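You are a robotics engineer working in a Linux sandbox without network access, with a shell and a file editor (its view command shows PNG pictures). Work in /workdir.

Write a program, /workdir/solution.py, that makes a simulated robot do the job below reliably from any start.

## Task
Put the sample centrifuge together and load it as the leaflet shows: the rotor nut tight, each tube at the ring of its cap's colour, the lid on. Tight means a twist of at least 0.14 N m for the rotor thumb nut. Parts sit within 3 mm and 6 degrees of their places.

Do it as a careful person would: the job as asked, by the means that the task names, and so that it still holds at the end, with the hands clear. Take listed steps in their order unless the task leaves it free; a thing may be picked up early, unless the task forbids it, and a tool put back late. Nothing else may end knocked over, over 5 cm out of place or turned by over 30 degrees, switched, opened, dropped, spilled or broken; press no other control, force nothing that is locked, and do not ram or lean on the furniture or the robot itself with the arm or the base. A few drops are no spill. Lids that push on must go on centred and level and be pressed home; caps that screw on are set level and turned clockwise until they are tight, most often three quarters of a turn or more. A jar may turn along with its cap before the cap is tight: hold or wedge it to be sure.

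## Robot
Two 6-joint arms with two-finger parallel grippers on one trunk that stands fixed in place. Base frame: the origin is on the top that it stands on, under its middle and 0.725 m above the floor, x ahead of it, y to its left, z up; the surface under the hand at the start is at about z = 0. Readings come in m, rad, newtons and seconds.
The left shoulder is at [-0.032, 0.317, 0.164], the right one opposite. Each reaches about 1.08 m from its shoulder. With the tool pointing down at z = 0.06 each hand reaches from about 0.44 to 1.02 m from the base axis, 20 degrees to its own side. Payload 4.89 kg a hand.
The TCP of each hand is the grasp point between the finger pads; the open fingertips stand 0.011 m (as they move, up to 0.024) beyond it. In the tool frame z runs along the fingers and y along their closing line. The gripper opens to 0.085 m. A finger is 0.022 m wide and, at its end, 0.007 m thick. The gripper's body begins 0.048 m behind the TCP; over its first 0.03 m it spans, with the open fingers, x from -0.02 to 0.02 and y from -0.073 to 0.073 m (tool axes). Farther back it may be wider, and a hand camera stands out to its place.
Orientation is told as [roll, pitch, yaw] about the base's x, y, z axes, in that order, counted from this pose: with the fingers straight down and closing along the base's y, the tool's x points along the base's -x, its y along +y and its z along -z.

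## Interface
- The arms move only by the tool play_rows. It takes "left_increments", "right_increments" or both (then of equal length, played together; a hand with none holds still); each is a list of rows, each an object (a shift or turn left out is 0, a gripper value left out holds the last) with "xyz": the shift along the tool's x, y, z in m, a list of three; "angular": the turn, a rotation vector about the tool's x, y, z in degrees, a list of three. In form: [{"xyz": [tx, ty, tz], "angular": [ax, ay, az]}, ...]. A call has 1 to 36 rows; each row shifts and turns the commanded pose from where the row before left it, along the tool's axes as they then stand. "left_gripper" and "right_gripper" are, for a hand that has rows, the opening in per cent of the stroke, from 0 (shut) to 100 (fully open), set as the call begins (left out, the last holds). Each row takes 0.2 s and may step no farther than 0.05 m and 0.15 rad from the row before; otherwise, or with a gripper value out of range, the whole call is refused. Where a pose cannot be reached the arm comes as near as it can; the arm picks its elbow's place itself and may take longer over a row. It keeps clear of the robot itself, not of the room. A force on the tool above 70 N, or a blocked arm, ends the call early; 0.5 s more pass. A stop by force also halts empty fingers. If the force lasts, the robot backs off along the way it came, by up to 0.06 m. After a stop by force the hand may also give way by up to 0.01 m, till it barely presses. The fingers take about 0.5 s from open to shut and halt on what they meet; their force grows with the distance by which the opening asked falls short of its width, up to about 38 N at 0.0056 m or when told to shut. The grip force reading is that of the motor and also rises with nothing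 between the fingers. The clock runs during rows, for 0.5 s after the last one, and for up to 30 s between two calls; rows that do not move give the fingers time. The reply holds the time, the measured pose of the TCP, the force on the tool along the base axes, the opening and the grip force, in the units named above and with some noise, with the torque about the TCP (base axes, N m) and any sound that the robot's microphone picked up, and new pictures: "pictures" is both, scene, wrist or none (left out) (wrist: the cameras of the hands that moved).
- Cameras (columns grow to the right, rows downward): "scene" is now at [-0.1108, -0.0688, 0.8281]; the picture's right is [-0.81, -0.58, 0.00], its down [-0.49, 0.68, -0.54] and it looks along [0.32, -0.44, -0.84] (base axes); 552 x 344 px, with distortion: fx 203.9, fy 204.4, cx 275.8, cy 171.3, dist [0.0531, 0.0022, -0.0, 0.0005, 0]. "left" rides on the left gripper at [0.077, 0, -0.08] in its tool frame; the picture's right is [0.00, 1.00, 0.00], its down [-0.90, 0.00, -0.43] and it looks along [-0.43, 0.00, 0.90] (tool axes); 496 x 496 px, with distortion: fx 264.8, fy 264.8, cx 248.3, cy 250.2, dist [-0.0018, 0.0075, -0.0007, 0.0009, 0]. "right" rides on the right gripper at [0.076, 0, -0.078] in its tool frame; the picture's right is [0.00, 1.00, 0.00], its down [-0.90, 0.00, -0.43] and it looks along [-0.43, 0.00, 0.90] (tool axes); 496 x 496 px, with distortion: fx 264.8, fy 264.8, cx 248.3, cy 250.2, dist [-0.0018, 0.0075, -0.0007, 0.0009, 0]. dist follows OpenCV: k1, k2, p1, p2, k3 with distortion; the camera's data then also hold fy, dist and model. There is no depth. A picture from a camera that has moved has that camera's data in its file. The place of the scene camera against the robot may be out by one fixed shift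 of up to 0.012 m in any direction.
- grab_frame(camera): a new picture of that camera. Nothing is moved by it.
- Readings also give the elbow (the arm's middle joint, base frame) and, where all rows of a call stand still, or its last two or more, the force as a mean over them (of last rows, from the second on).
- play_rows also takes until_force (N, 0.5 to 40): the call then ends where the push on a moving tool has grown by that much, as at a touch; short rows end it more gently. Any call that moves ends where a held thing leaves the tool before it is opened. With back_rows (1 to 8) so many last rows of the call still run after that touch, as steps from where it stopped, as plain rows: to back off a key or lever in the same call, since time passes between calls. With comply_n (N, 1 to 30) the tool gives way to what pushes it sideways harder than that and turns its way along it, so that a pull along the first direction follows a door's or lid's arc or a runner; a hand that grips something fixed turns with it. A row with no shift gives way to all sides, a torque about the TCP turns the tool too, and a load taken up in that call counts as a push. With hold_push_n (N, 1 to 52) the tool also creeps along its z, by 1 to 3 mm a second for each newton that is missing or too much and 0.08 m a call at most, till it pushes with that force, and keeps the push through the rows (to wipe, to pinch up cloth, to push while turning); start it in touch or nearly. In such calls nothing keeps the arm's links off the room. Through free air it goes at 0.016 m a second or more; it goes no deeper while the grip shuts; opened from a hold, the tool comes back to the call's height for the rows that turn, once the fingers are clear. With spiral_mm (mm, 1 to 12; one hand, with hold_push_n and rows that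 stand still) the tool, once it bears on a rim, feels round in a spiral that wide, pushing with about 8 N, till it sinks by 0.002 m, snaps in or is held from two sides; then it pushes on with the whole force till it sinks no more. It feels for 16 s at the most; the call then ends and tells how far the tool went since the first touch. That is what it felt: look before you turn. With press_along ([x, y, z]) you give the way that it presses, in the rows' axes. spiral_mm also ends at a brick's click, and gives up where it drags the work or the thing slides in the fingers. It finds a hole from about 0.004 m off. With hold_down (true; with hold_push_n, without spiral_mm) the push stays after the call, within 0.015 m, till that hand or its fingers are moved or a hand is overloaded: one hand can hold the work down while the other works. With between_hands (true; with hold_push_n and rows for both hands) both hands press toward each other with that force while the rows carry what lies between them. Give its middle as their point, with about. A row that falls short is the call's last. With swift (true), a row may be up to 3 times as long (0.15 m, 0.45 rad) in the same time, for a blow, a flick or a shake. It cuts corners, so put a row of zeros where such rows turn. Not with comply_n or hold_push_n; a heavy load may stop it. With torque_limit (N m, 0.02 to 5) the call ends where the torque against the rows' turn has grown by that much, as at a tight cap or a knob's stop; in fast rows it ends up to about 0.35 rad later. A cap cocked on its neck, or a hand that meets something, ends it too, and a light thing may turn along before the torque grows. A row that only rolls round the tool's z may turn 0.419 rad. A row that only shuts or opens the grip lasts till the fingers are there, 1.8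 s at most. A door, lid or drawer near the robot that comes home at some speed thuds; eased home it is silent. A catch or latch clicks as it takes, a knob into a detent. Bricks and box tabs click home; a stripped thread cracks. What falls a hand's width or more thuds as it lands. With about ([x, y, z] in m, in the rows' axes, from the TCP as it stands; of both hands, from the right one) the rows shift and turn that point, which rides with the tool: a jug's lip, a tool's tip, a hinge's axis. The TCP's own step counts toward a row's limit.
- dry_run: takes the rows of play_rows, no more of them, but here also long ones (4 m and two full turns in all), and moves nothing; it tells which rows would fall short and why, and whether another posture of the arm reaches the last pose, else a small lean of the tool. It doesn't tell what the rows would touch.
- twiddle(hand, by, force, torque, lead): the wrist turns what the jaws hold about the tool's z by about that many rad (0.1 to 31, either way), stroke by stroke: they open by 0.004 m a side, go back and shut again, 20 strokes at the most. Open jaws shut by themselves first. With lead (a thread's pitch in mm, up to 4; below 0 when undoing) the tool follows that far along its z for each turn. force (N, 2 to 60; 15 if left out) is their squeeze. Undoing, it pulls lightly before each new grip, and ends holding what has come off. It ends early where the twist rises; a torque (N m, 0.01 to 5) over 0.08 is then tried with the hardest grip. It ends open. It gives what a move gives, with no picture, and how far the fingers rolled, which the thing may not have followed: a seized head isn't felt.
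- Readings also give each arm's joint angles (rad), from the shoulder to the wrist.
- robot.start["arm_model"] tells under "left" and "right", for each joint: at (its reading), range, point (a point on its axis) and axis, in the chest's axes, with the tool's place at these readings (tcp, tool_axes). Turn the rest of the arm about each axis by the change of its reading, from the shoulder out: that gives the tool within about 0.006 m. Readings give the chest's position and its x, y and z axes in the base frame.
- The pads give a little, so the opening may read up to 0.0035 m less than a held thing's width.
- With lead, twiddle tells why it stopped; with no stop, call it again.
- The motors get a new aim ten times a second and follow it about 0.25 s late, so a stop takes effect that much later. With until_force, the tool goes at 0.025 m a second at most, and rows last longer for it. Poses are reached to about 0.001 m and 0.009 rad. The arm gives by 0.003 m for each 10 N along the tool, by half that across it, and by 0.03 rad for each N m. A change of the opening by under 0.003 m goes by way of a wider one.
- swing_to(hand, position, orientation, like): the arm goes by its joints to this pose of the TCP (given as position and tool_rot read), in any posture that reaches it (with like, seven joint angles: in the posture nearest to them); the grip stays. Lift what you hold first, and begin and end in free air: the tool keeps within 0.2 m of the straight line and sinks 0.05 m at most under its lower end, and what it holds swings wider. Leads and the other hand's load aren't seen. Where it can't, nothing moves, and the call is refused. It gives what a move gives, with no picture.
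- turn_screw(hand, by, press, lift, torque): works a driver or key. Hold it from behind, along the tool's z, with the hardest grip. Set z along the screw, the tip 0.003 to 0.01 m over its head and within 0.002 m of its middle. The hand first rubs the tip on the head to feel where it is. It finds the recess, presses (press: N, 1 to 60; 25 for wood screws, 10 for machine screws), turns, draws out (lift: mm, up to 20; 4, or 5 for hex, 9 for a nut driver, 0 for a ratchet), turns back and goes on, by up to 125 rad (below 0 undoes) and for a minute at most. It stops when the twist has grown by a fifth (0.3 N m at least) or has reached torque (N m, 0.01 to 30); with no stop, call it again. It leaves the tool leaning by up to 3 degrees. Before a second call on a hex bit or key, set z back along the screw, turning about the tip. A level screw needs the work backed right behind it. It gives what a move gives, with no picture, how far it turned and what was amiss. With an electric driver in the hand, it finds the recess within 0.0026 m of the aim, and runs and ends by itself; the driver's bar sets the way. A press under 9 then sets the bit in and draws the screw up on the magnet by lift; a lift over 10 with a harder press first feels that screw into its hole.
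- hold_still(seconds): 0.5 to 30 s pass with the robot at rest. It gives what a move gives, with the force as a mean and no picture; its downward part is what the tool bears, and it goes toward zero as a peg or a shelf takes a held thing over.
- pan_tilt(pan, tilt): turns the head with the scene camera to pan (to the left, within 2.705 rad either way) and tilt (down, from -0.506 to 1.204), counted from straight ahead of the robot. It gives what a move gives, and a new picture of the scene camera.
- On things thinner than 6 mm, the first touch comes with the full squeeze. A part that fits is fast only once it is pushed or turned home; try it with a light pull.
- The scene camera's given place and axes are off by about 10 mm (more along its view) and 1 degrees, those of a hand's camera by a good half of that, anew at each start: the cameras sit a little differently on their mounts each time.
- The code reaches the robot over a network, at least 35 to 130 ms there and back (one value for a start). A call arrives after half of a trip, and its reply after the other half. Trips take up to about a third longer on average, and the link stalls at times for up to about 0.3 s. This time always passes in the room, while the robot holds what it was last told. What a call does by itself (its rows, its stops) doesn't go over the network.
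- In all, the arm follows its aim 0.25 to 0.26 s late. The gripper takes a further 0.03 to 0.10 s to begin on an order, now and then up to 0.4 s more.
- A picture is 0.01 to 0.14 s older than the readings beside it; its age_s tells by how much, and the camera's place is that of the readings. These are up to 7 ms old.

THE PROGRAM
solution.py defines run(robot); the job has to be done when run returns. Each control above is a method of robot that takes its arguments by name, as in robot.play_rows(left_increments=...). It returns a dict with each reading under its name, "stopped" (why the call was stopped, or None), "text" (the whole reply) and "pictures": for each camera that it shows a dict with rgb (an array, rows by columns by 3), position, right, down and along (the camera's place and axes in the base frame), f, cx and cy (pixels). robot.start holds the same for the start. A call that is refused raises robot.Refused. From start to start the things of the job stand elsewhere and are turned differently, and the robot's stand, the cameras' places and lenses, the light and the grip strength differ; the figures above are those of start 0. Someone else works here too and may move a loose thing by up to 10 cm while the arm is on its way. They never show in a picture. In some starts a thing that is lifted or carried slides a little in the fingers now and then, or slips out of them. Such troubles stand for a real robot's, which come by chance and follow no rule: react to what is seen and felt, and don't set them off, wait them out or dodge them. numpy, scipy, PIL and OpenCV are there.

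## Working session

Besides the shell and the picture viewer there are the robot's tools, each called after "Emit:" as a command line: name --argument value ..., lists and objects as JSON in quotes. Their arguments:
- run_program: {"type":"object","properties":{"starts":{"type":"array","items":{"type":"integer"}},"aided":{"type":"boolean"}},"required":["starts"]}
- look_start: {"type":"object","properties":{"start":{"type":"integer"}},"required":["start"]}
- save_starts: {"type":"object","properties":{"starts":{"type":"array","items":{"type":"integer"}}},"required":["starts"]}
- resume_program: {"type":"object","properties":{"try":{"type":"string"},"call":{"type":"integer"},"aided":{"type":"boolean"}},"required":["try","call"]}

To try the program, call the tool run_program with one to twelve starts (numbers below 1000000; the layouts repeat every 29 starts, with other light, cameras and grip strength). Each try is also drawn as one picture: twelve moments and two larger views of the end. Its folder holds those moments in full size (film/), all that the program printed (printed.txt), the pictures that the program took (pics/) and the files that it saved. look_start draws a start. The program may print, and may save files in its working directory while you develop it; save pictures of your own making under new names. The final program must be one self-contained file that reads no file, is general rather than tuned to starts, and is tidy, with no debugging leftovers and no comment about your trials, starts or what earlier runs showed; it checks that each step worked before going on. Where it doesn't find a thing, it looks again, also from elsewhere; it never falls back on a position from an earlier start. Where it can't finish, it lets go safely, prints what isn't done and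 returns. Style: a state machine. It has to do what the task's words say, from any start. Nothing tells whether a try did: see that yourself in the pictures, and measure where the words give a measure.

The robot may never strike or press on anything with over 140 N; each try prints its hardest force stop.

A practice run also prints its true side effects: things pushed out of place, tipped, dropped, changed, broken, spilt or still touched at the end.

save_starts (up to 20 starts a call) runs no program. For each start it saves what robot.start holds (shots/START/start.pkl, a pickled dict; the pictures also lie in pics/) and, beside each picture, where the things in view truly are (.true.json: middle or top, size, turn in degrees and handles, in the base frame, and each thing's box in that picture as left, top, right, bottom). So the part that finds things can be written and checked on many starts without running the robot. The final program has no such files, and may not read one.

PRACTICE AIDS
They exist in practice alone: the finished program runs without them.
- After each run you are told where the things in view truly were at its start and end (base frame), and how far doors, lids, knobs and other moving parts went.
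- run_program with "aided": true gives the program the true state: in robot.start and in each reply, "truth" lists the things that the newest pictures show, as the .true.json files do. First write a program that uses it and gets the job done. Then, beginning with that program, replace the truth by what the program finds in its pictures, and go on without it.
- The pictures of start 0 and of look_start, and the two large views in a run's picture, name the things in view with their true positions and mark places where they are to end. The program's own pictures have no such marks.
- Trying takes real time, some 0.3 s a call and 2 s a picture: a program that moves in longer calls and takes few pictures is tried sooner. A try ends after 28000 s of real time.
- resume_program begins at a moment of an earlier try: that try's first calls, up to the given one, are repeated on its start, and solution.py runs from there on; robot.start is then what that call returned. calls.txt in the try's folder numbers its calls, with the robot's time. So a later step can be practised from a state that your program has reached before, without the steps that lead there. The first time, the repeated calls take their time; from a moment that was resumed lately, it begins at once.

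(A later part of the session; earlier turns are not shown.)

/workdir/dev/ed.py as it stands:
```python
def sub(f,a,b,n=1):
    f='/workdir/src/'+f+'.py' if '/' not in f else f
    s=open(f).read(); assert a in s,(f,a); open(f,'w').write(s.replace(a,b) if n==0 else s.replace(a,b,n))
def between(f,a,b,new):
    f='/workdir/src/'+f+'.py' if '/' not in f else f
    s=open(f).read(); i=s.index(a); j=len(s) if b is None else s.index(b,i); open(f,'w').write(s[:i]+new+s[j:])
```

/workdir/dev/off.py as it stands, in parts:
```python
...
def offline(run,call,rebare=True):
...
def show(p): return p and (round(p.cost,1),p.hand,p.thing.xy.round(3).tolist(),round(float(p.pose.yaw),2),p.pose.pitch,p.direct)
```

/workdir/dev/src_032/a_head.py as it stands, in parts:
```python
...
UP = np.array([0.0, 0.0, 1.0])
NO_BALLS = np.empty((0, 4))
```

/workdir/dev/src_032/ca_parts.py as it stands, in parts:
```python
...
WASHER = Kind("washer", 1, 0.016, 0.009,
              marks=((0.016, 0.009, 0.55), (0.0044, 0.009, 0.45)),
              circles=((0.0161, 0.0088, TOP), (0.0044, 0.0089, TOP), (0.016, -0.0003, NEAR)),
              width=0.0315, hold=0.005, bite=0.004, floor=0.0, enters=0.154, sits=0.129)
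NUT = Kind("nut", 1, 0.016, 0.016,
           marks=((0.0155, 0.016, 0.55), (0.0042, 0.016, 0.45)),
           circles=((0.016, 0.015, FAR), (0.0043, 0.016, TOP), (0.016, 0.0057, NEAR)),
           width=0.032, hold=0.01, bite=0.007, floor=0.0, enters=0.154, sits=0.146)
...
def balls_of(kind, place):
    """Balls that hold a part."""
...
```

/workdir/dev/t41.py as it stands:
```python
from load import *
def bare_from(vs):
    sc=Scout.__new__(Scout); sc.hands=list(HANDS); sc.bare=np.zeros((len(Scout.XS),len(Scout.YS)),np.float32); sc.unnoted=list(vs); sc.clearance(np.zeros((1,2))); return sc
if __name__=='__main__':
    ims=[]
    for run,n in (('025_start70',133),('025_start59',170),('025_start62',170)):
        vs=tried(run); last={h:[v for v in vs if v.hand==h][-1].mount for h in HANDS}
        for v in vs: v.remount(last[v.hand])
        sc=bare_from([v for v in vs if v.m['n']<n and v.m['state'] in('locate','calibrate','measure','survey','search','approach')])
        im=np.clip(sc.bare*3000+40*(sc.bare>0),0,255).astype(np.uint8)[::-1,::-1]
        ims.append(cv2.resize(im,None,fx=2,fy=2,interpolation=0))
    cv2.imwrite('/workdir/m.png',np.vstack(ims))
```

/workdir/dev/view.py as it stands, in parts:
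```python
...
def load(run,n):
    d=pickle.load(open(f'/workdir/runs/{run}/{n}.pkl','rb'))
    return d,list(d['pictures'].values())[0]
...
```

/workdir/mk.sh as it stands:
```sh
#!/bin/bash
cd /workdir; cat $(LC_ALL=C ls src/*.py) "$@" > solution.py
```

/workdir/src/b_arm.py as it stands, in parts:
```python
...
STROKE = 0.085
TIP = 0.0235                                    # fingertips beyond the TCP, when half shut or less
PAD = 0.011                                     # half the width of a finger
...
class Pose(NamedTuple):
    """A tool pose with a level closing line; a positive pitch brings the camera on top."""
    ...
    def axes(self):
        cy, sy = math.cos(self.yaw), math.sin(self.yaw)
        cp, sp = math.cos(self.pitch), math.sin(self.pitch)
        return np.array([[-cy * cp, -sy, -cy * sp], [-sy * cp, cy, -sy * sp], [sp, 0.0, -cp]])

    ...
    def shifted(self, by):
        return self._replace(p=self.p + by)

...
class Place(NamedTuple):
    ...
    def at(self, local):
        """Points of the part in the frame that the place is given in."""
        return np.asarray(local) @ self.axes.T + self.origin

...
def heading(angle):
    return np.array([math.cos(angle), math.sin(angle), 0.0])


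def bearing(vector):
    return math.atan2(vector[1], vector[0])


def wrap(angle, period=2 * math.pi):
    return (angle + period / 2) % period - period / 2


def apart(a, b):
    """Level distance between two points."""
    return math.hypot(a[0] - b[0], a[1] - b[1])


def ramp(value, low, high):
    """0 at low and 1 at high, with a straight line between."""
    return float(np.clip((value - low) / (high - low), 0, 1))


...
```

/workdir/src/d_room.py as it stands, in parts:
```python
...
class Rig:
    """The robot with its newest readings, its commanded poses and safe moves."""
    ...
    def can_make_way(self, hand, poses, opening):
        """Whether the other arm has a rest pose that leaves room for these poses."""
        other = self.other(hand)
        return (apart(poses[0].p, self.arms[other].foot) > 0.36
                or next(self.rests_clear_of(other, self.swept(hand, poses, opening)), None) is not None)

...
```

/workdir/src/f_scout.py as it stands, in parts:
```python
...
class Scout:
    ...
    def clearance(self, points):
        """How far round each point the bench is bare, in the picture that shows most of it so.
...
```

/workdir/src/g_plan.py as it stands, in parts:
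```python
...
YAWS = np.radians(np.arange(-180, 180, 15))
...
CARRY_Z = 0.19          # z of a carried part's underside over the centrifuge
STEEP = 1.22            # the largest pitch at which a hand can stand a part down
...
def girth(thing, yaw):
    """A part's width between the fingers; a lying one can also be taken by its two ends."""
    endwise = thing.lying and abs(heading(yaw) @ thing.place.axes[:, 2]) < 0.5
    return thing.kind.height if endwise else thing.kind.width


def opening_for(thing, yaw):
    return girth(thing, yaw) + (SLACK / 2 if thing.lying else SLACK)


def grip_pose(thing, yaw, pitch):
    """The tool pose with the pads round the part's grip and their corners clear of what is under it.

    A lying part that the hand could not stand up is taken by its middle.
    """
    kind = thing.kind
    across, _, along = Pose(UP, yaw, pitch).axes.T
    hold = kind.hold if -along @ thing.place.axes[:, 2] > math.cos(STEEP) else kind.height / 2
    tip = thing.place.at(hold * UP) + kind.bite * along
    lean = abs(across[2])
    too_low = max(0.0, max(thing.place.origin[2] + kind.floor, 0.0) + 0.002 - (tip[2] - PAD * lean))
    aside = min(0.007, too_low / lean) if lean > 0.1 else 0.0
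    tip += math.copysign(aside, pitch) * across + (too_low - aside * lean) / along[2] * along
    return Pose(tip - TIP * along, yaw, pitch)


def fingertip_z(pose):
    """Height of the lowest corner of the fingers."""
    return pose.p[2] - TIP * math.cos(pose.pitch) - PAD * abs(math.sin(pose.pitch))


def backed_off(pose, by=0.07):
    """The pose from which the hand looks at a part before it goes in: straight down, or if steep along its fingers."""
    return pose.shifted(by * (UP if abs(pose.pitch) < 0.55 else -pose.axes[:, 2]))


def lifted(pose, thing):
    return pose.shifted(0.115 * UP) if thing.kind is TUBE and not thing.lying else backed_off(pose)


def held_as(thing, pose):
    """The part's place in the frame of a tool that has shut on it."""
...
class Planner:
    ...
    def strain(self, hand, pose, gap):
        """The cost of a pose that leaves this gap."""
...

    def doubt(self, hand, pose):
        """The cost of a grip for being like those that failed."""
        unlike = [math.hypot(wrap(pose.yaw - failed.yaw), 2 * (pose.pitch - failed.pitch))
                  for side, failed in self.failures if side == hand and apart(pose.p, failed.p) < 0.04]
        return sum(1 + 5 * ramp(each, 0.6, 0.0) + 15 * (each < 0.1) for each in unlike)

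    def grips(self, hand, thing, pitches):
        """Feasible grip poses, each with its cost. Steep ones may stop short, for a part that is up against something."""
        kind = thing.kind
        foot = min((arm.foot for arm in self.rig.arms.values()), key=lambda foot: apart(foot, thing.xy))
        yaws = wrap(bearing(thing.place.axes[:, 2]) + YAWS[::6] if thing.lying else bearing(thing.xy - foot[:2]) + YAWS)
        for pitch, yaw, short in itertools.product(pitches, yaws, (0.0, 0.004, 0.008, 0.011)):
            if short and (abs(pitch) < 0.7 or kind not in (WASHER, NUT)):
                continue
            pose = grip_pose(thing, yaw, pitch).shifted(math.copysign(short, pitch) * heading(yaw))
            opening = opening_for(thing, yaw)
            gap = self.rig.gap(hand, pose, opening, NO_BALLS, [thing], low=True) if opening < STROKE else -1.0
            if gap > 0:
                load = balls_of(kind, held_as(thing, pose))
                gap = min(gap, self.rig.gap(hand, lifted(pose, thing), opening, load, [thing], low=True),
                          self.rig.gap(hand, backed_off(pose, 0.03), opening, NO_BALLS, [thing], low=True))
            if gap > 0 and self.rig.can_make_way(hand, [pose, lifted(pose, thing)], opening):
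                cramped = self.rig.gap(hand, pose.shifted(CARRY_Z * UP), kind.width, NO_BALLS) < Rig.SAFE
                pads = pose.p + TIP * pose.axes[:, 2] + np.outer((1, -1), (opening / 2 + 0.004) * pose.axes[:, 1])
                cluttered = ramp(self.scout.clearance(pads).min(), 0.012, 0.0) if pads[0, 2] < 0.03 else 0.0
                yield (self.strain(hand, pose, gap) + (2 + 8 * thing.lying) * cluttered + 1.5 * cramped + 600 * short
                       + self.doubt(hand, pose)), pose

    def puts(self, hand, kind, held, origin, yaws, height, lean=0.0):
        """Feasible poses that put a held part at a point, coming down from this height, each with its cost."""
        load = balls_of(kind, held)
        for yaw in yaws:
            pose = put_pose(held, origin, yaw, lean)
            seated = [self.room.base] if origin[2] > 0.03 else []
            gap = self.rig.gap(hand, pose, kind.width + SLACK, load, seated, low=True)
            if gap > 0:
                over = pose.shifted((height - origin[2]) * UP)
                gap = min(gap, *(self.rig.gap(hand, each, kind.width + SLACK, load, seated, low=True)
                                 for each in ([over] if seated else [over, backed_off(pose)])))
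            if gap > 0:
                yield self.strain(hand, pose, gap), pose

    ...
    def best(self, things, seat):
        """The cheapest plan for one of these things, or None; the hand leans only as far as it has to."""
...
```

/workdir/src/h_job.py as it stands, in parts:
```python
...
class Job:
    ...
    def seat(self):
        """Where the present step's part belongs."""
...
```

```bash
cd /workdir; cat src/d_room.py
```

```text
# ---------------------------------------------------------------- the room and the moves through it

class Trouble(Exception):
    """A step did not work out."""


class NoWay(Trouble):
    """A move was not begun, as no safe way was found for it."""


class Room:
    """What the arms must keep clear of."""
    POLE = np.vstack([chain((0, 0, 0), (0, 0, 0.18), 0.05, 5), chain((0, 0, 0.2), (-0.05, 0, 0.9), 0.035, 14)])

    def __init__(self):
        self.wall = -0.5            # y of the wall at the bench's right end
        self.back = 0.62            # x of the wall behind the bench; leaflets lean on it
        self.clutter = 0.16         # what is not mapped stays below this
        self.base = None
        self.things = []
        self.nooks = []             # points known to lie in front of the leaflets
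        self.holes = []             # the rack's holes that tubes were taken from

    def add(self, thing):
        self.things.append(thing)
        if thing.sure:
            self.nooks.append(thing.xy + (thing.kind.radius + 0.015, 0))

    def vacant(self, xy, but=None):
        """Whether no mapped thing is at this point."""
        return all(apart(xy, thing.xy) > 0.8 * thing.kind.radius for thing in self.things if thing is not but)

    def remove(self, thing):
        if thing in self.things:
            self.things.remove(thing)

    def wall_gap(self, balls):
        x, y, z, radius = balls.T
        foot = np.full(len(balls), self.back - 0.235)
        for nook in self.nooks:
            if nook[0] > self.back - 0.235:
                foot = np.where(np.abs(y - nook[1]) < 0.11, np.maximum(foot, nook[0]), foot)
        leaflets = np.maximum((foot - x) * 0.81 + z * 0.59, z - 0.27)
        return float((np.minimum(np.minimum(y - self.wall, self.back + 0.02 - x), leaflets) - radius).min())

    def thing_gap(self, balls, skip=()):
        things = [thing for thing in (self.base, *self.things) if thing and thing not in skip]
        if not things or not len(balls):
            return 1.0
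        x, y, radius, top = np.array([row for thing in things for row in thing.cylinders()]).T
        side = np.hypot(balls[:, :1] - x, balls[:, 1:2] - y) - radius
        above = balls[:, 2:3] - top
        gaps = np.where((side > 0) & (above > 0), np.hypot(side, above), np.maximum(side, above))
        return float((gaps - balls[:, 3:]).min())


def shortest_path(start, goal, stations, leg):
    """A* search from start to goal by way of the stations; leg gives the poses between two, or None."""
    def distance(a, b):
        return np.linalg.norm(a.p - b.p) + 0.03 * abs(wrap(a.yaw - b.yaw)) + 0.03

    nodes, paths, queue = [start, goal, *stations], {}, [(0.0, 0.0, 0, 0)]
    for _ in range(600):
        while queue and queue[0][2] in paths:
            heapq.heappop(queue)
        if not queue:
            break
        _, cost, index, parent = heapq.heappop(queue)
        poses = leg(nodes[parent], nodes[index]) if index else []
        if poses is None:
            continue
        paths[index] = paths.get(parent, []) + poses
        if index == 1:
            return paths[index]
        for other, node in enumerate(nodes):
            if other not in paths:
                total = cost + distance(nodes[index], node)
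                heapq.heappush(queue, (total + 1.5 * distance(node, goal), total, other, index))
    return None


class Rig:
    """The robot with its newest readings, its commanded poses and safe moves."""
    SAFE = 0.008        # the least gap that a planned pose may leave

    def __init__(self, robot, room):
        self.robot, self.room = robot, room
        self.readings = dict(robot.start)
        self.arms = {hand: Arm(hand, robot.start["arm_model"][hand]) for hand in HANDS}
        self.aim = {hand: self.frame(hand) for hand in HANDS}
        self.lenses = {hand: camera_of(robot.start["pictures"][hand]).within(self.frame(hand)) for hand in HANDS}
        self.mounts = {hand: np.zeros(6) for hand in HANDS}
        self.loads = {hand: NO_BALLS for hand in HANDS}
        self.rests = {hand: self.rest_poses(self.arms[hand]) for hand in HANDS}
        self.stops = {hand: min(0.24, self.housing_angle(hand) - 0.02) for hand in HANDS}

    @staticmethod
    def other(hand):
        return HANDS[hand == "left"]

    @staticmethod
    def rest_poses(arm):
        """Poses high over the bench, to wait in or to pass through, each with its balls."""
        rests = []
        for angle, radius, z in itertools.product(np.radians(np.arange(-150, 151, 15)),
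                                                  (0.3, 0.42, 0.55), (0.36, 0.5, 0.62)):
            pose = Pose(point(arm.foot + radius * heading(angle), z), angle)
            body = arm.body(pose)
            if body and pose.p[0] > (-0.2 if abs(pose.p[1]) > 0.25 else 0.0):
                rests.append((pose, body.balls))
        return rests

    # readings

    def frame(self, hand):
        turn = Rotation.from_euler("xyz", self.readings[f"{hand}_tool_rot"]).as_matrix()
        return Place(np.array(self.readings[f"{hand}_position"], float), turn @ Pose(UP).axes)

    def pose(self, hand):
        _, pitch, yaw = self.readings[f"{hand}_tool_rot"]
        return Pose(np.array(self.readings[f"{hand}_position"], float), yaw, pitch)

    def width(self, hand):
        return self.readings[f"{hand}_width"]

    def force(self, hand):
        return np.array(self.readings[f"{hand}_force"], float)

    def housing_angle(self, hand):
        """How far the shoulder housing points from straight ahead toward the other arm."""
        return math.pi / 2 + self.arms[hand].side * self.readings[f"{hand}_joint angles"][0]

    def balls(self, hand):
        """The balls of an arm as it stands, with its load."""
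        arm, pose = self.arms[hand], self.pose(hand)
        body = arm.body(pose, self.width(hand))
        return np.vstack([arm.column, body.balls if body else placed(arm.HAND, pose),
                          placed(self.loads[hand], pose)])

    def view_of(self, hand, reply):
        """A hand's picture. Its camera's place is reckoned from the tool's, which reads more exactly."""
        tool = self.frame(hand)
        return View(reply["pictures"][hand], self.lenses[hand].carried_by(tool), self.mounts[hand], tool,
                    self.width(hand), hand, self.screens(hand, self.pose(hand)))

    def screens(self, hand, pose):
        """Balls for those parts of the robot that may hide the bench from a hand in this pose."""
        arm = self.arms[hand]
        body = arm.body(pose)
        return np.vstack([arm.column, self.balls(self.other(hand)), Room.POLE, *([body.shoulder] if body else [])])

    # plain moves

    def call(self, control, hand, /, **arguments):
        """Run a control; after a stop the commanded pose is the measured one."""
        reply = getattr(self.robot, control)(**arguments)
        self.readings.update(reply)
        if "out of reach" in reply["text"]:
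            reply["stopped"] = reply["stopped"] or "out of reach"
        if reply["stopped"] or control != "play_rows" or {"hold_push_n", "comply_n"} & set(arguments):
            self.aim[hand] = self.frame(hand)
        return reply

    def rows(self, hand, poses):
        """A row for the step to each pose, each with the place that it leads to."""
        places = [self.aim[hand], *(pose.frame for pose in poses)]
        steps = [place.within(before) for before, place in zip(places, places[1:])]
        return [({"xyz": step.origin.tolist(), "angular": Rotation.from_matrix(step.axes).as_rotvec(True).tolist()}, place)
                for step, place in zip(steps, places[1:])]

    def reaches(self, hand, poses):
        """Whether the controller finds all of these poses within reach, and clear of the robot itself."""
        rows = [row for row, _ in self.rows(hand, poses[::-math.ceil(len(poses) / 36)][::-1])]
        try:
            return "would fall short" not in self.robot.dry_run(**{f"{hand}_increments": rows})["text"]
        except self.robot.Refused:
            return True

    def play(self, hand, poses, opening=None, rest=0, **options):
        """Play one row to each pose, then rest for some rows. Returns the last reply."""
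        steps = self.rows(hand, poses)
        steps += [({}, steps[-1][1] if steps else self.aim[hand])] * rest
        if opening is not None:
            options[f"{hand}_gripper"] = float(np.clip(100 * opening / STROKE, 0, 100))
        pictures = options.pop("pictures", "none")
        while True:
            batch, steps = steps[:36], steps[36:]
            self.aim[hand] = batch[-1][1]
            options[f"{hand}_increments"] = [row for row, _ in batch]
            reply = self.call("play_rows", hand, pictures="none" if steps else pictures, **options)
            if reply["stopped"] or not steps:
                return reply

    def line(self, hand, goal, step=0.03):
        """Poses along the straight line from the commanded pose to the goal."""
        position, axes = self.aim[hand]
        yaw = math.atan2(-axes[0, 1], axes[1, 1])
        start = np.array([*position, yaw, math.atan2(axes[2, 0], -axes[2, 2])])
        end = np.array([*goal.p, yaw + wrap(goal.yaw - yaw), goal.pitch])
        count = math.ceil(max(np.linalg.norm(goal.p - position) / step, np.linalg.norm((end - start)[3:]) / 0.1, 1))
        return [Pose(row[:3], *row[3:]) for row in np.linspace(start, end, count + 1)[1:]]

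    def slide(self, hand, goal, step=0.03, **options):
        return self.play(hand, self.line(hand, goal, step), **options)

    def settle(self, hand, goal, spot=(0, 0, 0)):
        """Come down to the goal in stages, each making up for what a spot of the tool frame missed sideways.

        Returns how far the aim has to be shifted for that.
        """
        offset = np.zeros(3)
        for height in (0.012, 0.008, 0.004, 0.0):
            reply = self.slide(hand, goal.shifted(offset + height * UP), 0.005, until_force=6, rest=1)
            miss = (goal.p + goal.axes @ spot - self.frame(hand).at(spot)) * (1, 1, 0)
            if reply["stopped"] or np.linalg.norm(miss) < 0.0004:
                break
            offset += np.clip(0.8 * miss, -0.003, 0.003)
        return offset

    def look(self, hand, opening=None):
        """A picture of the hand's camera, with the arm at rest."""
        return self.view_of(hand, self.play(hand, [], opening, rest=2, pictures="wrist"))

    # planned moves

    def housing_gap(self, hand, body):
        """How far the shoulder housing, which hangs as low as the bowl's lip, stays short of the centrifuge.

        The arm is stiff so near its foot: a millimetre there counts as ten at the hand.
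        """
        arm = self.arms[hand]
        if self.stops:
            return wrap(arm.side * bearing(body.aside) - math.pi / 2) + math.pi / 2 - self.stops[hand]
        offset = self.room.base.place.origin - arm.foot
        along, across = offset @ body.aside, arm.side * np.cross(offset, body.aside)[2]
        if along < 0 or np.linalg.norm(offset) > 0.279:
            return 1.0
        return 10 * (math.hypot(max(along - 0.194, 0), max(across - 0.018, 0)) - 0.0838) if across > 0 else -1.0

    def gap(self, hand, pose, opening=STROKE, load=None, skip=(), low=False, others=None):
        """The smallest gap that this pose leaves.

        The fingers and the load may touch the things in skip; with low, they may near the bench.
        """
        arm, room = self.arms[hand], self.room
        body = arm.body(pose, opening)
        if body is None:
            return -1.0
        load = placed(self.loads[hand] if load is None else load, pose)
        ends, middle = np.vstack([body.fingers, load]), np.vstack([body.links, body.hand])
        balls = np.vstack([body.shoulder, middle, ends])
        high = middle if low else np.vstack([middle, ends])
        if others is None:
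            others = self.arms[self.other(hand)].column
        return min(room.wall_gap(balls[:len(balls) - low * len(load)]), room.thing_gap(middle),
                   room.thing_gap(body.shoulder, [room.base]), room.thing_gap(ends, skip) + 0.008 * low,
                   float((high[:, 2] - high[:, 3]).min()) - room.clutter + 0.015, self.housing_gap(hand, body),
                   *(each.guard_gap(np.vstack([body.hand, body.fingers])) for each in self.arms.values()),
                   arm.self_gap(body, load) - 0.008, ball_gap(balls, np.vstack([others, Room.POLE])) - 0.008)

    def route(self, hand, goal, opening, others):
        """Poses to the goal that leave a safe gap, or near a tight end a gap that grows from there on."""
        arm, start = self.arms[hand], self.pose(hand)
        ends = [(end, self.gap(hand, end, opening, others=others)) for end in (start, goal)]

        def clear(pose, least):
            near = [gap - 0.003 + 0.15 * np.linalg.norm(pose.p - end.p) for end, gap in ends]
            return self.gap(hand, pose, opening, others=others) >= max(min(least, *near), -0.9)

        def leg(first, last, least):
            poses = arm.sweep(first, last, 0.04 if least > self.SAFE else 0.02)
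            return poses if all(clear(pose, least) for pose in poses) else None

        if min(gap for _, gap in ends) < -0.9:
            return None
        tops = [[end.at_height(max(end.p[2], z)) for end in (start, goal)] for z in (0.2, 0.25, 0.3, 0.36, 0.44)]
        for least in (0.03, 0.02, self.SAFE):
            for stops in [[], *tops]:
                legs = [leg(*pair, least) for pair in zip([start, *stops], [*stops, goal])]
                if all(legs):
                    return sum(legs, [])
            if least < 0.03:
                chance = np.random.default_rng(0)
                stations = [Pose(end.p + chance.normal(0.07 * UP, 0.07), end.yaw + chance.normal(0, 0.6),
                                 end.pitch * chance.random()) for end in (start, goal) for _ in range(40)]
                stations += [*sum(tops, []), *(pose for pose, _ in self.rests[hand])]
                path = shortest_path(start, goal, [pose for pose in stations if clear(pose, least)],
                                     functools.partial(leg, least=least))
                if path:
                    return path
        return None

    def rests_clear_of(self, hand, balls):
        """Rest poses of a hand that are clear of the room and of these balls: the roomy and near ones first."""
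        here = self.pose(hand).p
        rests = [(max(0.045 - ball_gap(own, balls), 0), np.linalg.norm(pose.p - here), pose)
                 for pose, own in self.rests[hand] if self.room.wall_gap(own) > 0.02]
        for lacking, _, pose in sorted(rests, key=lambda rest: rest[:2]):
            if lacking < 0.03 and self.gap(hand, pose) > 0.02:
                yield pose

    def can_make_way(self, hand, poses, opening):
        """Whether the other arm has a rest pose that leaves room for these poses."""
        other = self.other(hand)
        return (apart(poses[0].p, self.arms[other].foot) > 0.36
                or next(self.rests_clear_of(other, self.swept(hand, poses, opening)), None) is not None)

    def swept(self, hand, poses, opening=STROKE):
        bodies = [self.arms[hand].body(pose, opening) for pose in poses]
        return np.vstack([self.arms[hand].column] + [body.balls for body in bodies if body]
                         + [placed(self.loads[hand], pose) for pose in poses])

    def make_way(self, hand, poses, opening=STROKE):
        """Move the other arm, if it is in the way of these poses. Returns whether they are free."""
        other, needed = self.other(hand), self.swept(hand, poses, opening)
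        if ball_gap(self.balls(other)[len(self.arms[other].column):], needed) > 0.035:
            return True
        return self.retire(other, self.rests_clear_of(other, np.vstack([needed, self.balls(hand)])))

    def retire(self, hand, rests):
        """Go to the first of these poses that can be reached as the other arm stands. Returns whether one could."""
        for pose in itertools.islice(rests, 8):
            path = self.route(hand, pose, self.width(hand), self.balls(self.other(hand)))
            if path and self.reaches(hand, path):
                self.follow(hand, path)
                return True
        return False

    def follow(self, hand, path, opening=None, **options):
        reply = self.play(hand, self.line(hand, path[0], 0.045) + path[1:], opening, **options)
        miss = np.linalg.norm(self.pose(hand).p - path[-1].p)
        if miss > 0.006:
            self.aim[hand] = self.frame(hand)
        if reply["stopped"] or miss > 0.012:
            raise Trouble(f"the {hand} arm did not arrive: {reply['stopped'] or 'it fell short'}")
        return reply

    def travel(self, hand, goal, opening=None, then=(), **options):
        """Go to a pose through free air; the other arm first makes way, also for the poses that follow."""
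        other = self.other(hand)
        width = self.width(hand) if opening is None else max(opening, self.width(hand))
        path = self.route(hand, goal, width, self.arms[other].column)
        if path is None:
            raise NoWay(f"no way for the {hand} arm")
        if not self.make_way(hand, [*path[::2], goal, *then], width):
            self.step_aside(hand, [goal, *then], width)
            path = self.route(hand, goal, width, self.balls(other))
            if path is None:
                raise NoWay(f"the {other} arm is in the way")
        if not self.reaches(hand, [*path, *then]):
            raise NoWay(f"the {hand} arm would fall short")
        return self.follow(hand, path, opening, **options)

    def step_aside(self, hand, poses, opening):
        """Draw this arm back so that the other one can get out of the way of these poses."""
        if self.make_way(hand, poses, opening):
            return
        homes = [pose for pose in self.rests_clear_of(hand, self.balls(self.other(hand))) if pose.p[0] > 0.25]
        self.retire(hand, sorted(homes, key=lambda pose: self.arms[hand].side * pose.p[1]))
        if not self.make_way(hand, poses, opening):
            raise NoWay(f"the {self.other(hand)} arm cannot make way")

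    def look_from(self, hand, pose, opening=None, then=()):
        reply = self.travel(hand, pose, opening, then, rest=2, pictures="wrist")
        return self.view_of(hand, reply)
```

```bash
cd /workdir; cat dev/off.py dev/snap.py dev/ed.py dev/t65.py
```

```text
# offline job from a snapshot
from load import *
import time
exec(open('/workdir/dev/log.py').read())
from t41 import bare_from
class Fake:
    Refused=KeyError
def offline(run,call,rebare=True):
    snaps,bare,am=pickle.load(open(f'/workdir/runs/{run}/snaps.pkl','rb'))
    S=dict(snaps[call],bare=bare,arm_model=am); r=Fake()
    r.start={'left_position':[0.3,0.6,0.5],'left_tool_rot':[0,0,0.6],'right_position':[0.35,-0.6,0.36],'right_tool_rot':[0,0,-0.6],'left_width':.085,'right_width':.085,'left_joint angles':[0]*7,'right_joint angles':[0]*7}
    job=restored(r,S)
    if rebare:
        vs=tried(run)
        for v in vs: v.remount(S['mounts'][v.hand])
        job.scout.bare=bare_from([v for v in vs if v.m['n']<=call and v.m['state'] in('locate','calibrate','measure','survey','search','approach')]).bare
    return job
def show(p): return p and (round(p.cost,1),p.hand,p.thing.xy.round(3).tolist(),round(float(p.pose.yaw),2),p.pose.pitch,p.direct)
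# usage: snap.py RUN CALL  -> dev/snap_.py
import sys,pickle,zlib,base64
snaps,bare,am=pickle.load(open(f'/workdir/runs/{sys.argv[1]}/snaps.pkl','rb'))
S=dict(snaps[int(sys.argv[2])],bare=bare,arm_model=am); print(S['state'],S['steps'][:1])
if len(sys.argv)>3: S['state']=sys.argv[3]
open('/workdir/dev/snap_.py','w').write("\nimport zlib, base64\nSNAP = pickle.loads(zlib.decompress(base64.b64decode(%r)))\n"%base64.b64encode(zlib.compress(pickle.dumps(S))).decode())
def sub(f,a,b,n=1):
    f='/workdir/src/'+f+'.py' if '/' not in f else f
    s=open(f).read(); assert a in s,(f,a); open(f,'w').write(s.replace(a,b) if n==0 else s.replace(a,b,n))
def between(f,a,b,new):
    f='/workdir/src/'+f+'.py' if '/' not in f else f
    s=open(f).read(); i=s.index(a); j=len(s) if b is None else s.index(b,i); open(f,'w').write(s[:i]+new+s[j:])
from off import *
import os
runs={}
for d in sorted(glob.glob('/workdir/runs/02[5-7]_*')+glob.glob('/workdir/runs/03[12]_*')+glob.glob('/workdir/runs/02[2-4]_*'),key=lambda d:int(os.path.basename(d)[:3])):
    if os.path.exists(d+'/snaps.pkl'): runs[int(d.split('start')[1])%29]=os.path.basename(d)
def parts(job,hand,pose,opening,load,skip):
    rig,room=job.rig,job.room
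    arm=rig.arms[hand]; body=arm.body(pose,opening)
    if body is None: return dict(ik=-1)
    load=placed(load,pose); ends,middle=np.vstack([body.fingers,load]),np.vstack([body.links,body.hand]); balls=np.vstack([body.shoulder,middle,ends]); others=rig.arms[rig.other(hand)].column
    return dict(wall=room.wall_gap(balls[:len(balls)-len(load)]),tm=room.thing_gap(middle),ts=room.thing_gap(body.shoulder,[room.base]),te=room.thing_gap(ends,skip)+.008,clut=float((middle[:,2]-middle[:,3]).min())-room.clutter+.015,hous=rig.housing_gap(hand,body),self=arm.self_gap(body,load)-.008,oth=ball_gap(balls,np.vstack([others,Room.POLE]))-.008,guard=min(a.guard_gap(np.vstack([body.hand,body.fingers])) for a in rig.arms.values()))
if __name__=='__main__':
  for L,kind,xy in ((6,NUT,(.5,.385)),(20,WASHER,(.53,-.517)),(20,WASHER,(.573,-.471)),(22,WASHER,(.175,-.39)),(22,WASHER,(.085,-.525)),(28,NUT,(.557,.325)),(1,WASHER,(.181,-.412)),(23,NUT,(.578,-.209)),(23,NUT,(.547,-.081))):
    snaps=pickle.load(open(f'/workdir/runs/{runs[L]}/snaps.pkl','rb'))[0]
    job=offline(runs[L],min(n for n,s in snaps.items() if s['steps'] and s['steps'][0][0]==kind.name and s['state'] in('approach','choose')),False)
    t=job.candidates()[0]; p0=t.xy; job.room.remove(t); t.place=Place.upright(xy,0); job.room.add(t)
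    p=job.planner.best([t],job.seat()); print(L,kind.name,p0.round(3),xy,show(p))
    if p is None:
        res=[]
        for h,pitch,yaw in itertools.product(HANDS,sum(Planner.PITCHES,()),np.radians(np.arange(-180,180,7.5))):
            pose=grip_pose(t,yaw,pitch); o=opening_for(t,yaw)
            ps=[parts(job,h,p,o,l,[t]) for p,l in ((pose,NO_BALLS),(backed_off(pose,.03),NO_BALLS),(lifted(pose,t),balls_of(kind,held_as(t,pose))))]
            res.append((*min((round(min(p.values()),4),min(p,key=p.get),i) for i,p in enumerate(ps)),h,pitch,round(math.degrees(yaw))))
        for r in sorted(res,reverse=True)[:5]: print('    ',r, job.rig.can_make_way(r[3],[grip_pose(t,math.radians(r[5]),r[4])],0.052))
```

```bash
cd /workdir/dev; cp -r ../src src_043; python3 - <<'E'
from ed import *
between('g_plan','def grip_pose(thing, yaw, pitch):','    tip = thing.place.at(hold','''def can_stand_up(thing, pose):
    """Whether a hand that takes the part in this pose can turn it upright over the bench."""
    return -pose.axes[:, 2] @ thing.place.axes[:, 2] > math.cos(STEEP)


def grip_pose(thing, yaw, pitch):
    """The tool pose with the pads round the part's grip and their corners clear of what is under it.

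    A lying part that the hand could not stand up is taken by its middle.
    """
    kind = thing.kind
    across, _, along = Pose(UP, yaw, pitch).axes.T
    hold = kind.hold if can_stand_up(thing, Pose(UP, yaw, pitch)) else kind.height / 2
''')
sub('g_plan','''def fingertip_z(pose):''','''def grip_poses(thing, yaw, pitch):
    """The proper grip, and makeshifts for a part that is up against something; each with its cost.

    A steep grip on a flat part may stop short, and a lying part that is only moved may be taken near an end.
    """
    kind, pose = thing.kind, grip_pose(thing, yaw, pitch)
    yield 0.0, pose
    if kind in (WASHER, NUT) and abs(pitch) > 0.7:
        for short in (0.004, 0.008, 0.011):
            yield 600 * short, pose.shifted(math.copysign(short, pitch) * heading(yaw))
    if thing.lying and girth(thing, yaw) == kind.width and not can_stand_up(thing, pose):
        for share in (-0.33, 0.33):
            yield 2.0, pose.shifted(share * kind.height * heading(yaw))


def fingertips(pose):
    """The point midway between the fingertips."""
    return pose.p + TIP * pose.axes[:, 2]


def fingertip_z(pose):''')
sub('g_plan','''    return pose.p[2] - TIP * math.cos(pose.pitch) - PAD''','''    return fingertips(pose)[2] - PAD''')
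between('g_plan','    def doubt(self, hand, pose):','    def puts(self','''    def doubt(self, hand, pose):
        """The cost of a grip for being like those that failed, or for having its fingers in the same places."""
        cost = 0.0
        for side, failed in self.failures:
            off, turn = apart(fingertips(pose), fingertips(failed)), pose.yaw - failed.yaw
            unlike = math.hypot(wrap(turn), 2 * (pose.pitch - failed.pitch), 15 * off)
            if side == hand and off < 0.04:
                cost += 1 + 5 * ramp(unlike, 0.6, 0.0) + 15 * (unlike < 0.1)
            if off < 0.012 and abs(wrap(turn, math.pi)) < 0.1:
                cost += 4
        return cost

    def grip_cost(self, hand, thing, pose):
        """The cost of taking a thing in this pose, or None if that cannot be done."""
        rig, opening, up = self.rig, opening_for(thing, pose.yaw), lifted(pose, thing)
        gap = rig.gap(hand, pose, opening, NO_BALLS, [thing], low=True) if opening < STROKE else -1.0
        if gap > 0:
            gap = min(gap, rig.gap(hand, up, opening, balls_of(thing.kind, held_as(thing, pose)), [thing], low=True),
                      rig.gap(hand, backed_off(pose, 0.03), opening, NO_BALLS, [thing], low=True))
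        if gap <= 0 or not rig.can_make_way(hand, [pose, up], opening):
            return None
        cramped = rig.gap(hand, pose.shifted(CARRY_Z * UP), thing.kind.width, NO_BALLS) < Rig.SAFE
        pads = fingertips(pose) + np.outer((1, -1), (opening / 2 + 0.004) * pose.axes[:, 1])
        cluttered = ramp(self.scout.clearance(pads).min(), 0.012, 0.0) if pads[0, 2] < 0.03 else 0.0
        return self.strain(hand, pose, gap) + (2 + 8 * thing.lying) * cluttered + 1.5 * cramped + self.doubt(hand, pose)

    def grips(self, hand, thing, pitches):
        """Feasible grip poses, each with its cost. Their bearings count from a lying part's axis or the nearest foot."""
        foot = min((arm.foot for arm in self.rig.arms.values()), key=lambda foot: apart(foot, thing.xy))
        yaws = wrap(bearing(thing.place.axes[:, 2]) + YAWS[::6] if thing.lying else bearing(thing.xy - foot[:2]) + YAWS)
        for pitch, yaw in itertools.product(pitches, yaws):
            for extra, pose in grip_poses(thing, yaw, pitch):
                cost = self.grip_cost(hand, thing, pose)
                if cost is not None:
                    yield cost + extra, pose

''')
E
cd ..; ./mk.sh dev/log.py; cd dev; grep -n "^CHOOSE \[bucket 3" ../runs/043_start123/log.txt | head -3; cat > t70.py <<'E'
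from off import *
for run,call in (('041_start122',135),('043_start123',107)):
    snaps=pickle.load(open(f'/workdir/runs/{run}/snaps.pkl','rb'))[0]
    call=min(n for n,s in snaps.items() if n>=call and s['state']=='approach' and s['plan'][1][1][1][2,2]<.5)
    job=offline(run,call,False)
    t=job.plan.thing; print(run,call,t.xy,bearing(t.place.axes[:,2]))
    for k in range(5):
        t0=time.time(); p=job.planner.best([t],job.seat()); st=(fingertips(p.pose)-t.place.origin)@t.place.axes[:,2]
        print(show(p),'station %.3f'%st, 'girth',girth(t,p.pose.yaw),'%.1fs'%(time.time()-t0)); job.planner.failures.append((p.hand,p.pose))
E
python3 t70.py
```

```text
144:CHOOSE [bucket 3] #107 t=671 cpu=65
155:CHOOSE [bucket 3] #112 t=692 cpu=72
167:CHOOSE [bucket 3] #119 t=715 cpu=80
041_start122 135 [ 0.4457 -0.1401] -2.1001643088586017
(np.float64(19.4), 'left', [0.446, -0.14], -2.1, 0.0, False) station 0.010 girth 0.028 1.4s
(np.float64(22.8), 'right', [0.446, -0.14], -0.53, 0.09, False) station 0.031 girth 0.063 1.0s
(np.float64(24.4), 'right', [0.446, -0.14], -2.1, 0.0, False) station 0.010 girth 0.028 1.0s
(np.float64(24.7), 'left', [0.446, -0.14], 1.04, 0.26, False) station 0.037 girth 0.028 1.1s
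(np.float64(28.9), 'left', [0.446, -0.14], -0.53, 0.09, False) station 0.031 girth 0.063 1.2s
043_start123 107 [ 0.1575 -0.1164] -0.703200146710227
(np.float64(15.6), 'right', [0.157, -0.116], -0.7, 0.6, True) station 0.050 girth 0.028 2.5s
(np.float64(16.2), 'left', [0.157, -0.116], 0.87, 0.0, False) station 0.031 girth 0.063 2.5s
(np.float64(20.4), 'left', [0.157, -0.116], -0.7, 0.0, False) station 0.010 girth 0.028 2.5s
(np.float64(23.8), 'left', [0.157, -0.116], -2.27, 0.26, False) station 0.031 girth 0.063 2.2s
(np.float64(24.5), 'right', [0.157, -0.116], -0.7, 0.44, True) station 0.052 girth 0.028 2.1s
```

```bash
cd /workdir; for r in 041_start122 043_start123; do wc -l runs/$r/calls.txt; tail -2 runs/$r/calls.txt | cut -c1-150; tail -1 runs/$r/log.txt; done; grep -n -A12 '^CHOOSE \[bucket 3\] #107' runs/043_start123/log.txt | cut -c1-200; cat dev/short.py; head -5 runs/043_start123/printed.txt; grep -n "t=838\|838" runs/041_start122/calls.txt | head; grep -n " 671" runs/043_start123/calls.txt | head
```

```text
317 runs/041_start122/calls.txt
316 1057.1 s dry_run
317 1060.5 s play_rows
END 214 1060.5
327 runs/043_start123/calls.txt
326 947.9 s dry_run
327 953.4 s play_rows
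END 190 953.4
144:CHOOSE [bucket 3] #107 t=671 cpu=65
145-  plan 15.2 right [ 0.1575 -0.1164]  -0.7 0.6 True
146-APPROACH [bucket 3] #107 t=671 cpu=67
147-    #109 r 35 {'right_gripper': 44.705882352941174} p[ 0.2137 -0.1625  0.0848] r[ 0.     0.6   -0.698] w0.0386 F[-0.4, 0.2, -0.8] e[ 1.4  0.3 -0.6] 
148-  spot ([0.1332, -0.0963, 0.0108], [-0.3, -0.3, 0.0], np.float64(0.74))
149-GRIP [bucket 3] #109 t=682 cpu=72
150-    #110 r 14 {'until_force': 5} p[ 0.1955 -0.1485  0.0549] r[ 0.     0.599 -0.698] w0.0386 F[-0.1, -0.5, 0.5] e[11.8 -8.2 21. ] stopped in row 9 (right hand): the force on the tool changed by as 
151-    #111 r 2  p[ 0.2126 -0.1647  0.0857] r[ 0.002  0.599 -0.698] w0.0386 F[-0.1, 0.4, 1.0] e[ 0.5 -1.8  0.3] 
152-  TROUBLE the fingers met something on their way to the bucket
153-RECOVER [bucket 3] #111 t=689 cpu=72
154-    #112 r 10  p[ 0.2119 -0.1649  0.2131] r[ 0.     0.599 -0.698] w0.0386 F[-0.9, -0.8, 0.3] e[-0.7 -0.2 -0.4] 
155-CHOOSE [bucket 3] #112 t=692 cpu=72
156-  plan 17.2 left [ 0.1572 -0.1166]  0.87 0.0 False

def hook(job, say):
    job.steps = job.steps[:int(__import__('os').environ.get('N', 2))]
dropped bucket [ 0.393 -0.19   0.138]
grip: practice drop
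dropped bucket [ 0.121 -0.122  0.138]
grip: practice drop
grip: the fingers met something on their way to the bucket
238:238 838.2 s play_rows
```

```bash
cd /workdir/dev; python3 snap.py 041_start122 135 choose; cd ..; ./mk.sh dev/log.py dev/snap_.py; sed -n 242,246p runs/043_start123/calls.txt
```

```text
approach [('bucket', 2)]
242 667.8 s play_rows
243 669.4 s play_rows
244 670.9 s play_rows
245 674.5 s dry_run
246 682.1 s play_rows
```

Emit:
resume_program --try "041_start122" --call 238

```text
start 122: the program ran to its end; ended at 914 s after 31 calls; force stops 0; side effects: none; picture: runs/044_start122/film.png
truly, at the start (base frame, m): rotor middle [0.252, 0.234, 0.013], turned -76.0 degrees; clamp washer middle [0.157, -0.083, 0.005], turned 144.0 degrees; steel bucket middle [0.292, -0.457, 0.032], turned 129.0 degrees; red capped tube middle [0.367, -0.263, 0.056], turned -104.0 degrees; steel bucket middle [0.461, -0.081, 0.032], turned 31.0 degrees; blue capped tube middle [0.398, -0.144, 0.056], turned -104.0 degrees; steel bucket middle [0.468, -0.32, 0.032], turned -143.0 degrees; yellow capped tube middle [0.388, -0.184, 0.056], turned -104.0 degrees; steel bucket middle [0.146, -0.171, 0.032], turned 117.0 degrees; red capped tube middle [0.347, -0.343, 0.056], turned -104.0 degrees; steel bucket middle [0.432, -0.403, 0.032], turned -1.0 degrees; blue capped tube middle [0.378, -0.224, 0.056], turned -104.0 degrees; steel bucket middle [0.196, -0.271, 0.032], turned -51.0 degrees; yellow capped tube middle [0.357, -0.303, 0.056], turned -104.0 degrees; dome lid middle [0.48, 0.245, 0.05], turned -90.0 degrees; rotor thumb nut middle [0.403, 0.381, 0.008], turned 129.0 degrees
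truly, at the end (base frame, m): rotor middle [0.33, 0.01, 0.116], turned -90.0 degrees; clamp washer middle [0.33, 0.01, 0.134], turned 62.0 degrees; steel bucket middle [0.292, -0.457, 0.032], turned 129.0 degrees; red capped tube middle [0.311, -0.167, 0.009], turned 167.0 degrees; steel bucket middle [0.353, -0.03, 0.089], turned -96.0 degrees; blue capped tube middle [0.382, -0.151, 0.056], turned -102.0 degrees; steel bucket middle [-0.031, 0.041, 0.012], turned 50.0 degrees; yellow capped tube middle [0.374, -0.192, 0.056], turned -99.0 degrees; steel bucket middle [0.376, 0.01, 0.089], turned -179.0 degrees; red capped tube middle [0.337, -0.351, 0.056], turned -103.0 degrees; steel bucket middle [0.432, -0.403, 0.032], turned -1.0 degrees; blue capped tube middle [0.345, -0.178, 0.009], turned -21.0 degrees; yellow capped tube middle [0.345, -0.31, 0.056], turned -108.0 degrees; dome lid middle [0.48, 0.245, 0.05], turned -90.0 degrees; rotor thumb nut middle [0.33, 0.01, 0.146], turned 174.0 degrees; bucket holder middle [0.265, -0.24, 0.016], turned -90.0 degrees
#2 moved bucket [54. 66.  0.]
approach: no way for the right arm
approach: no way for the right arm
Done: the centrifuge is loaded and shut.
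calls 31 time 913.8 pics 6 cpu 17
```

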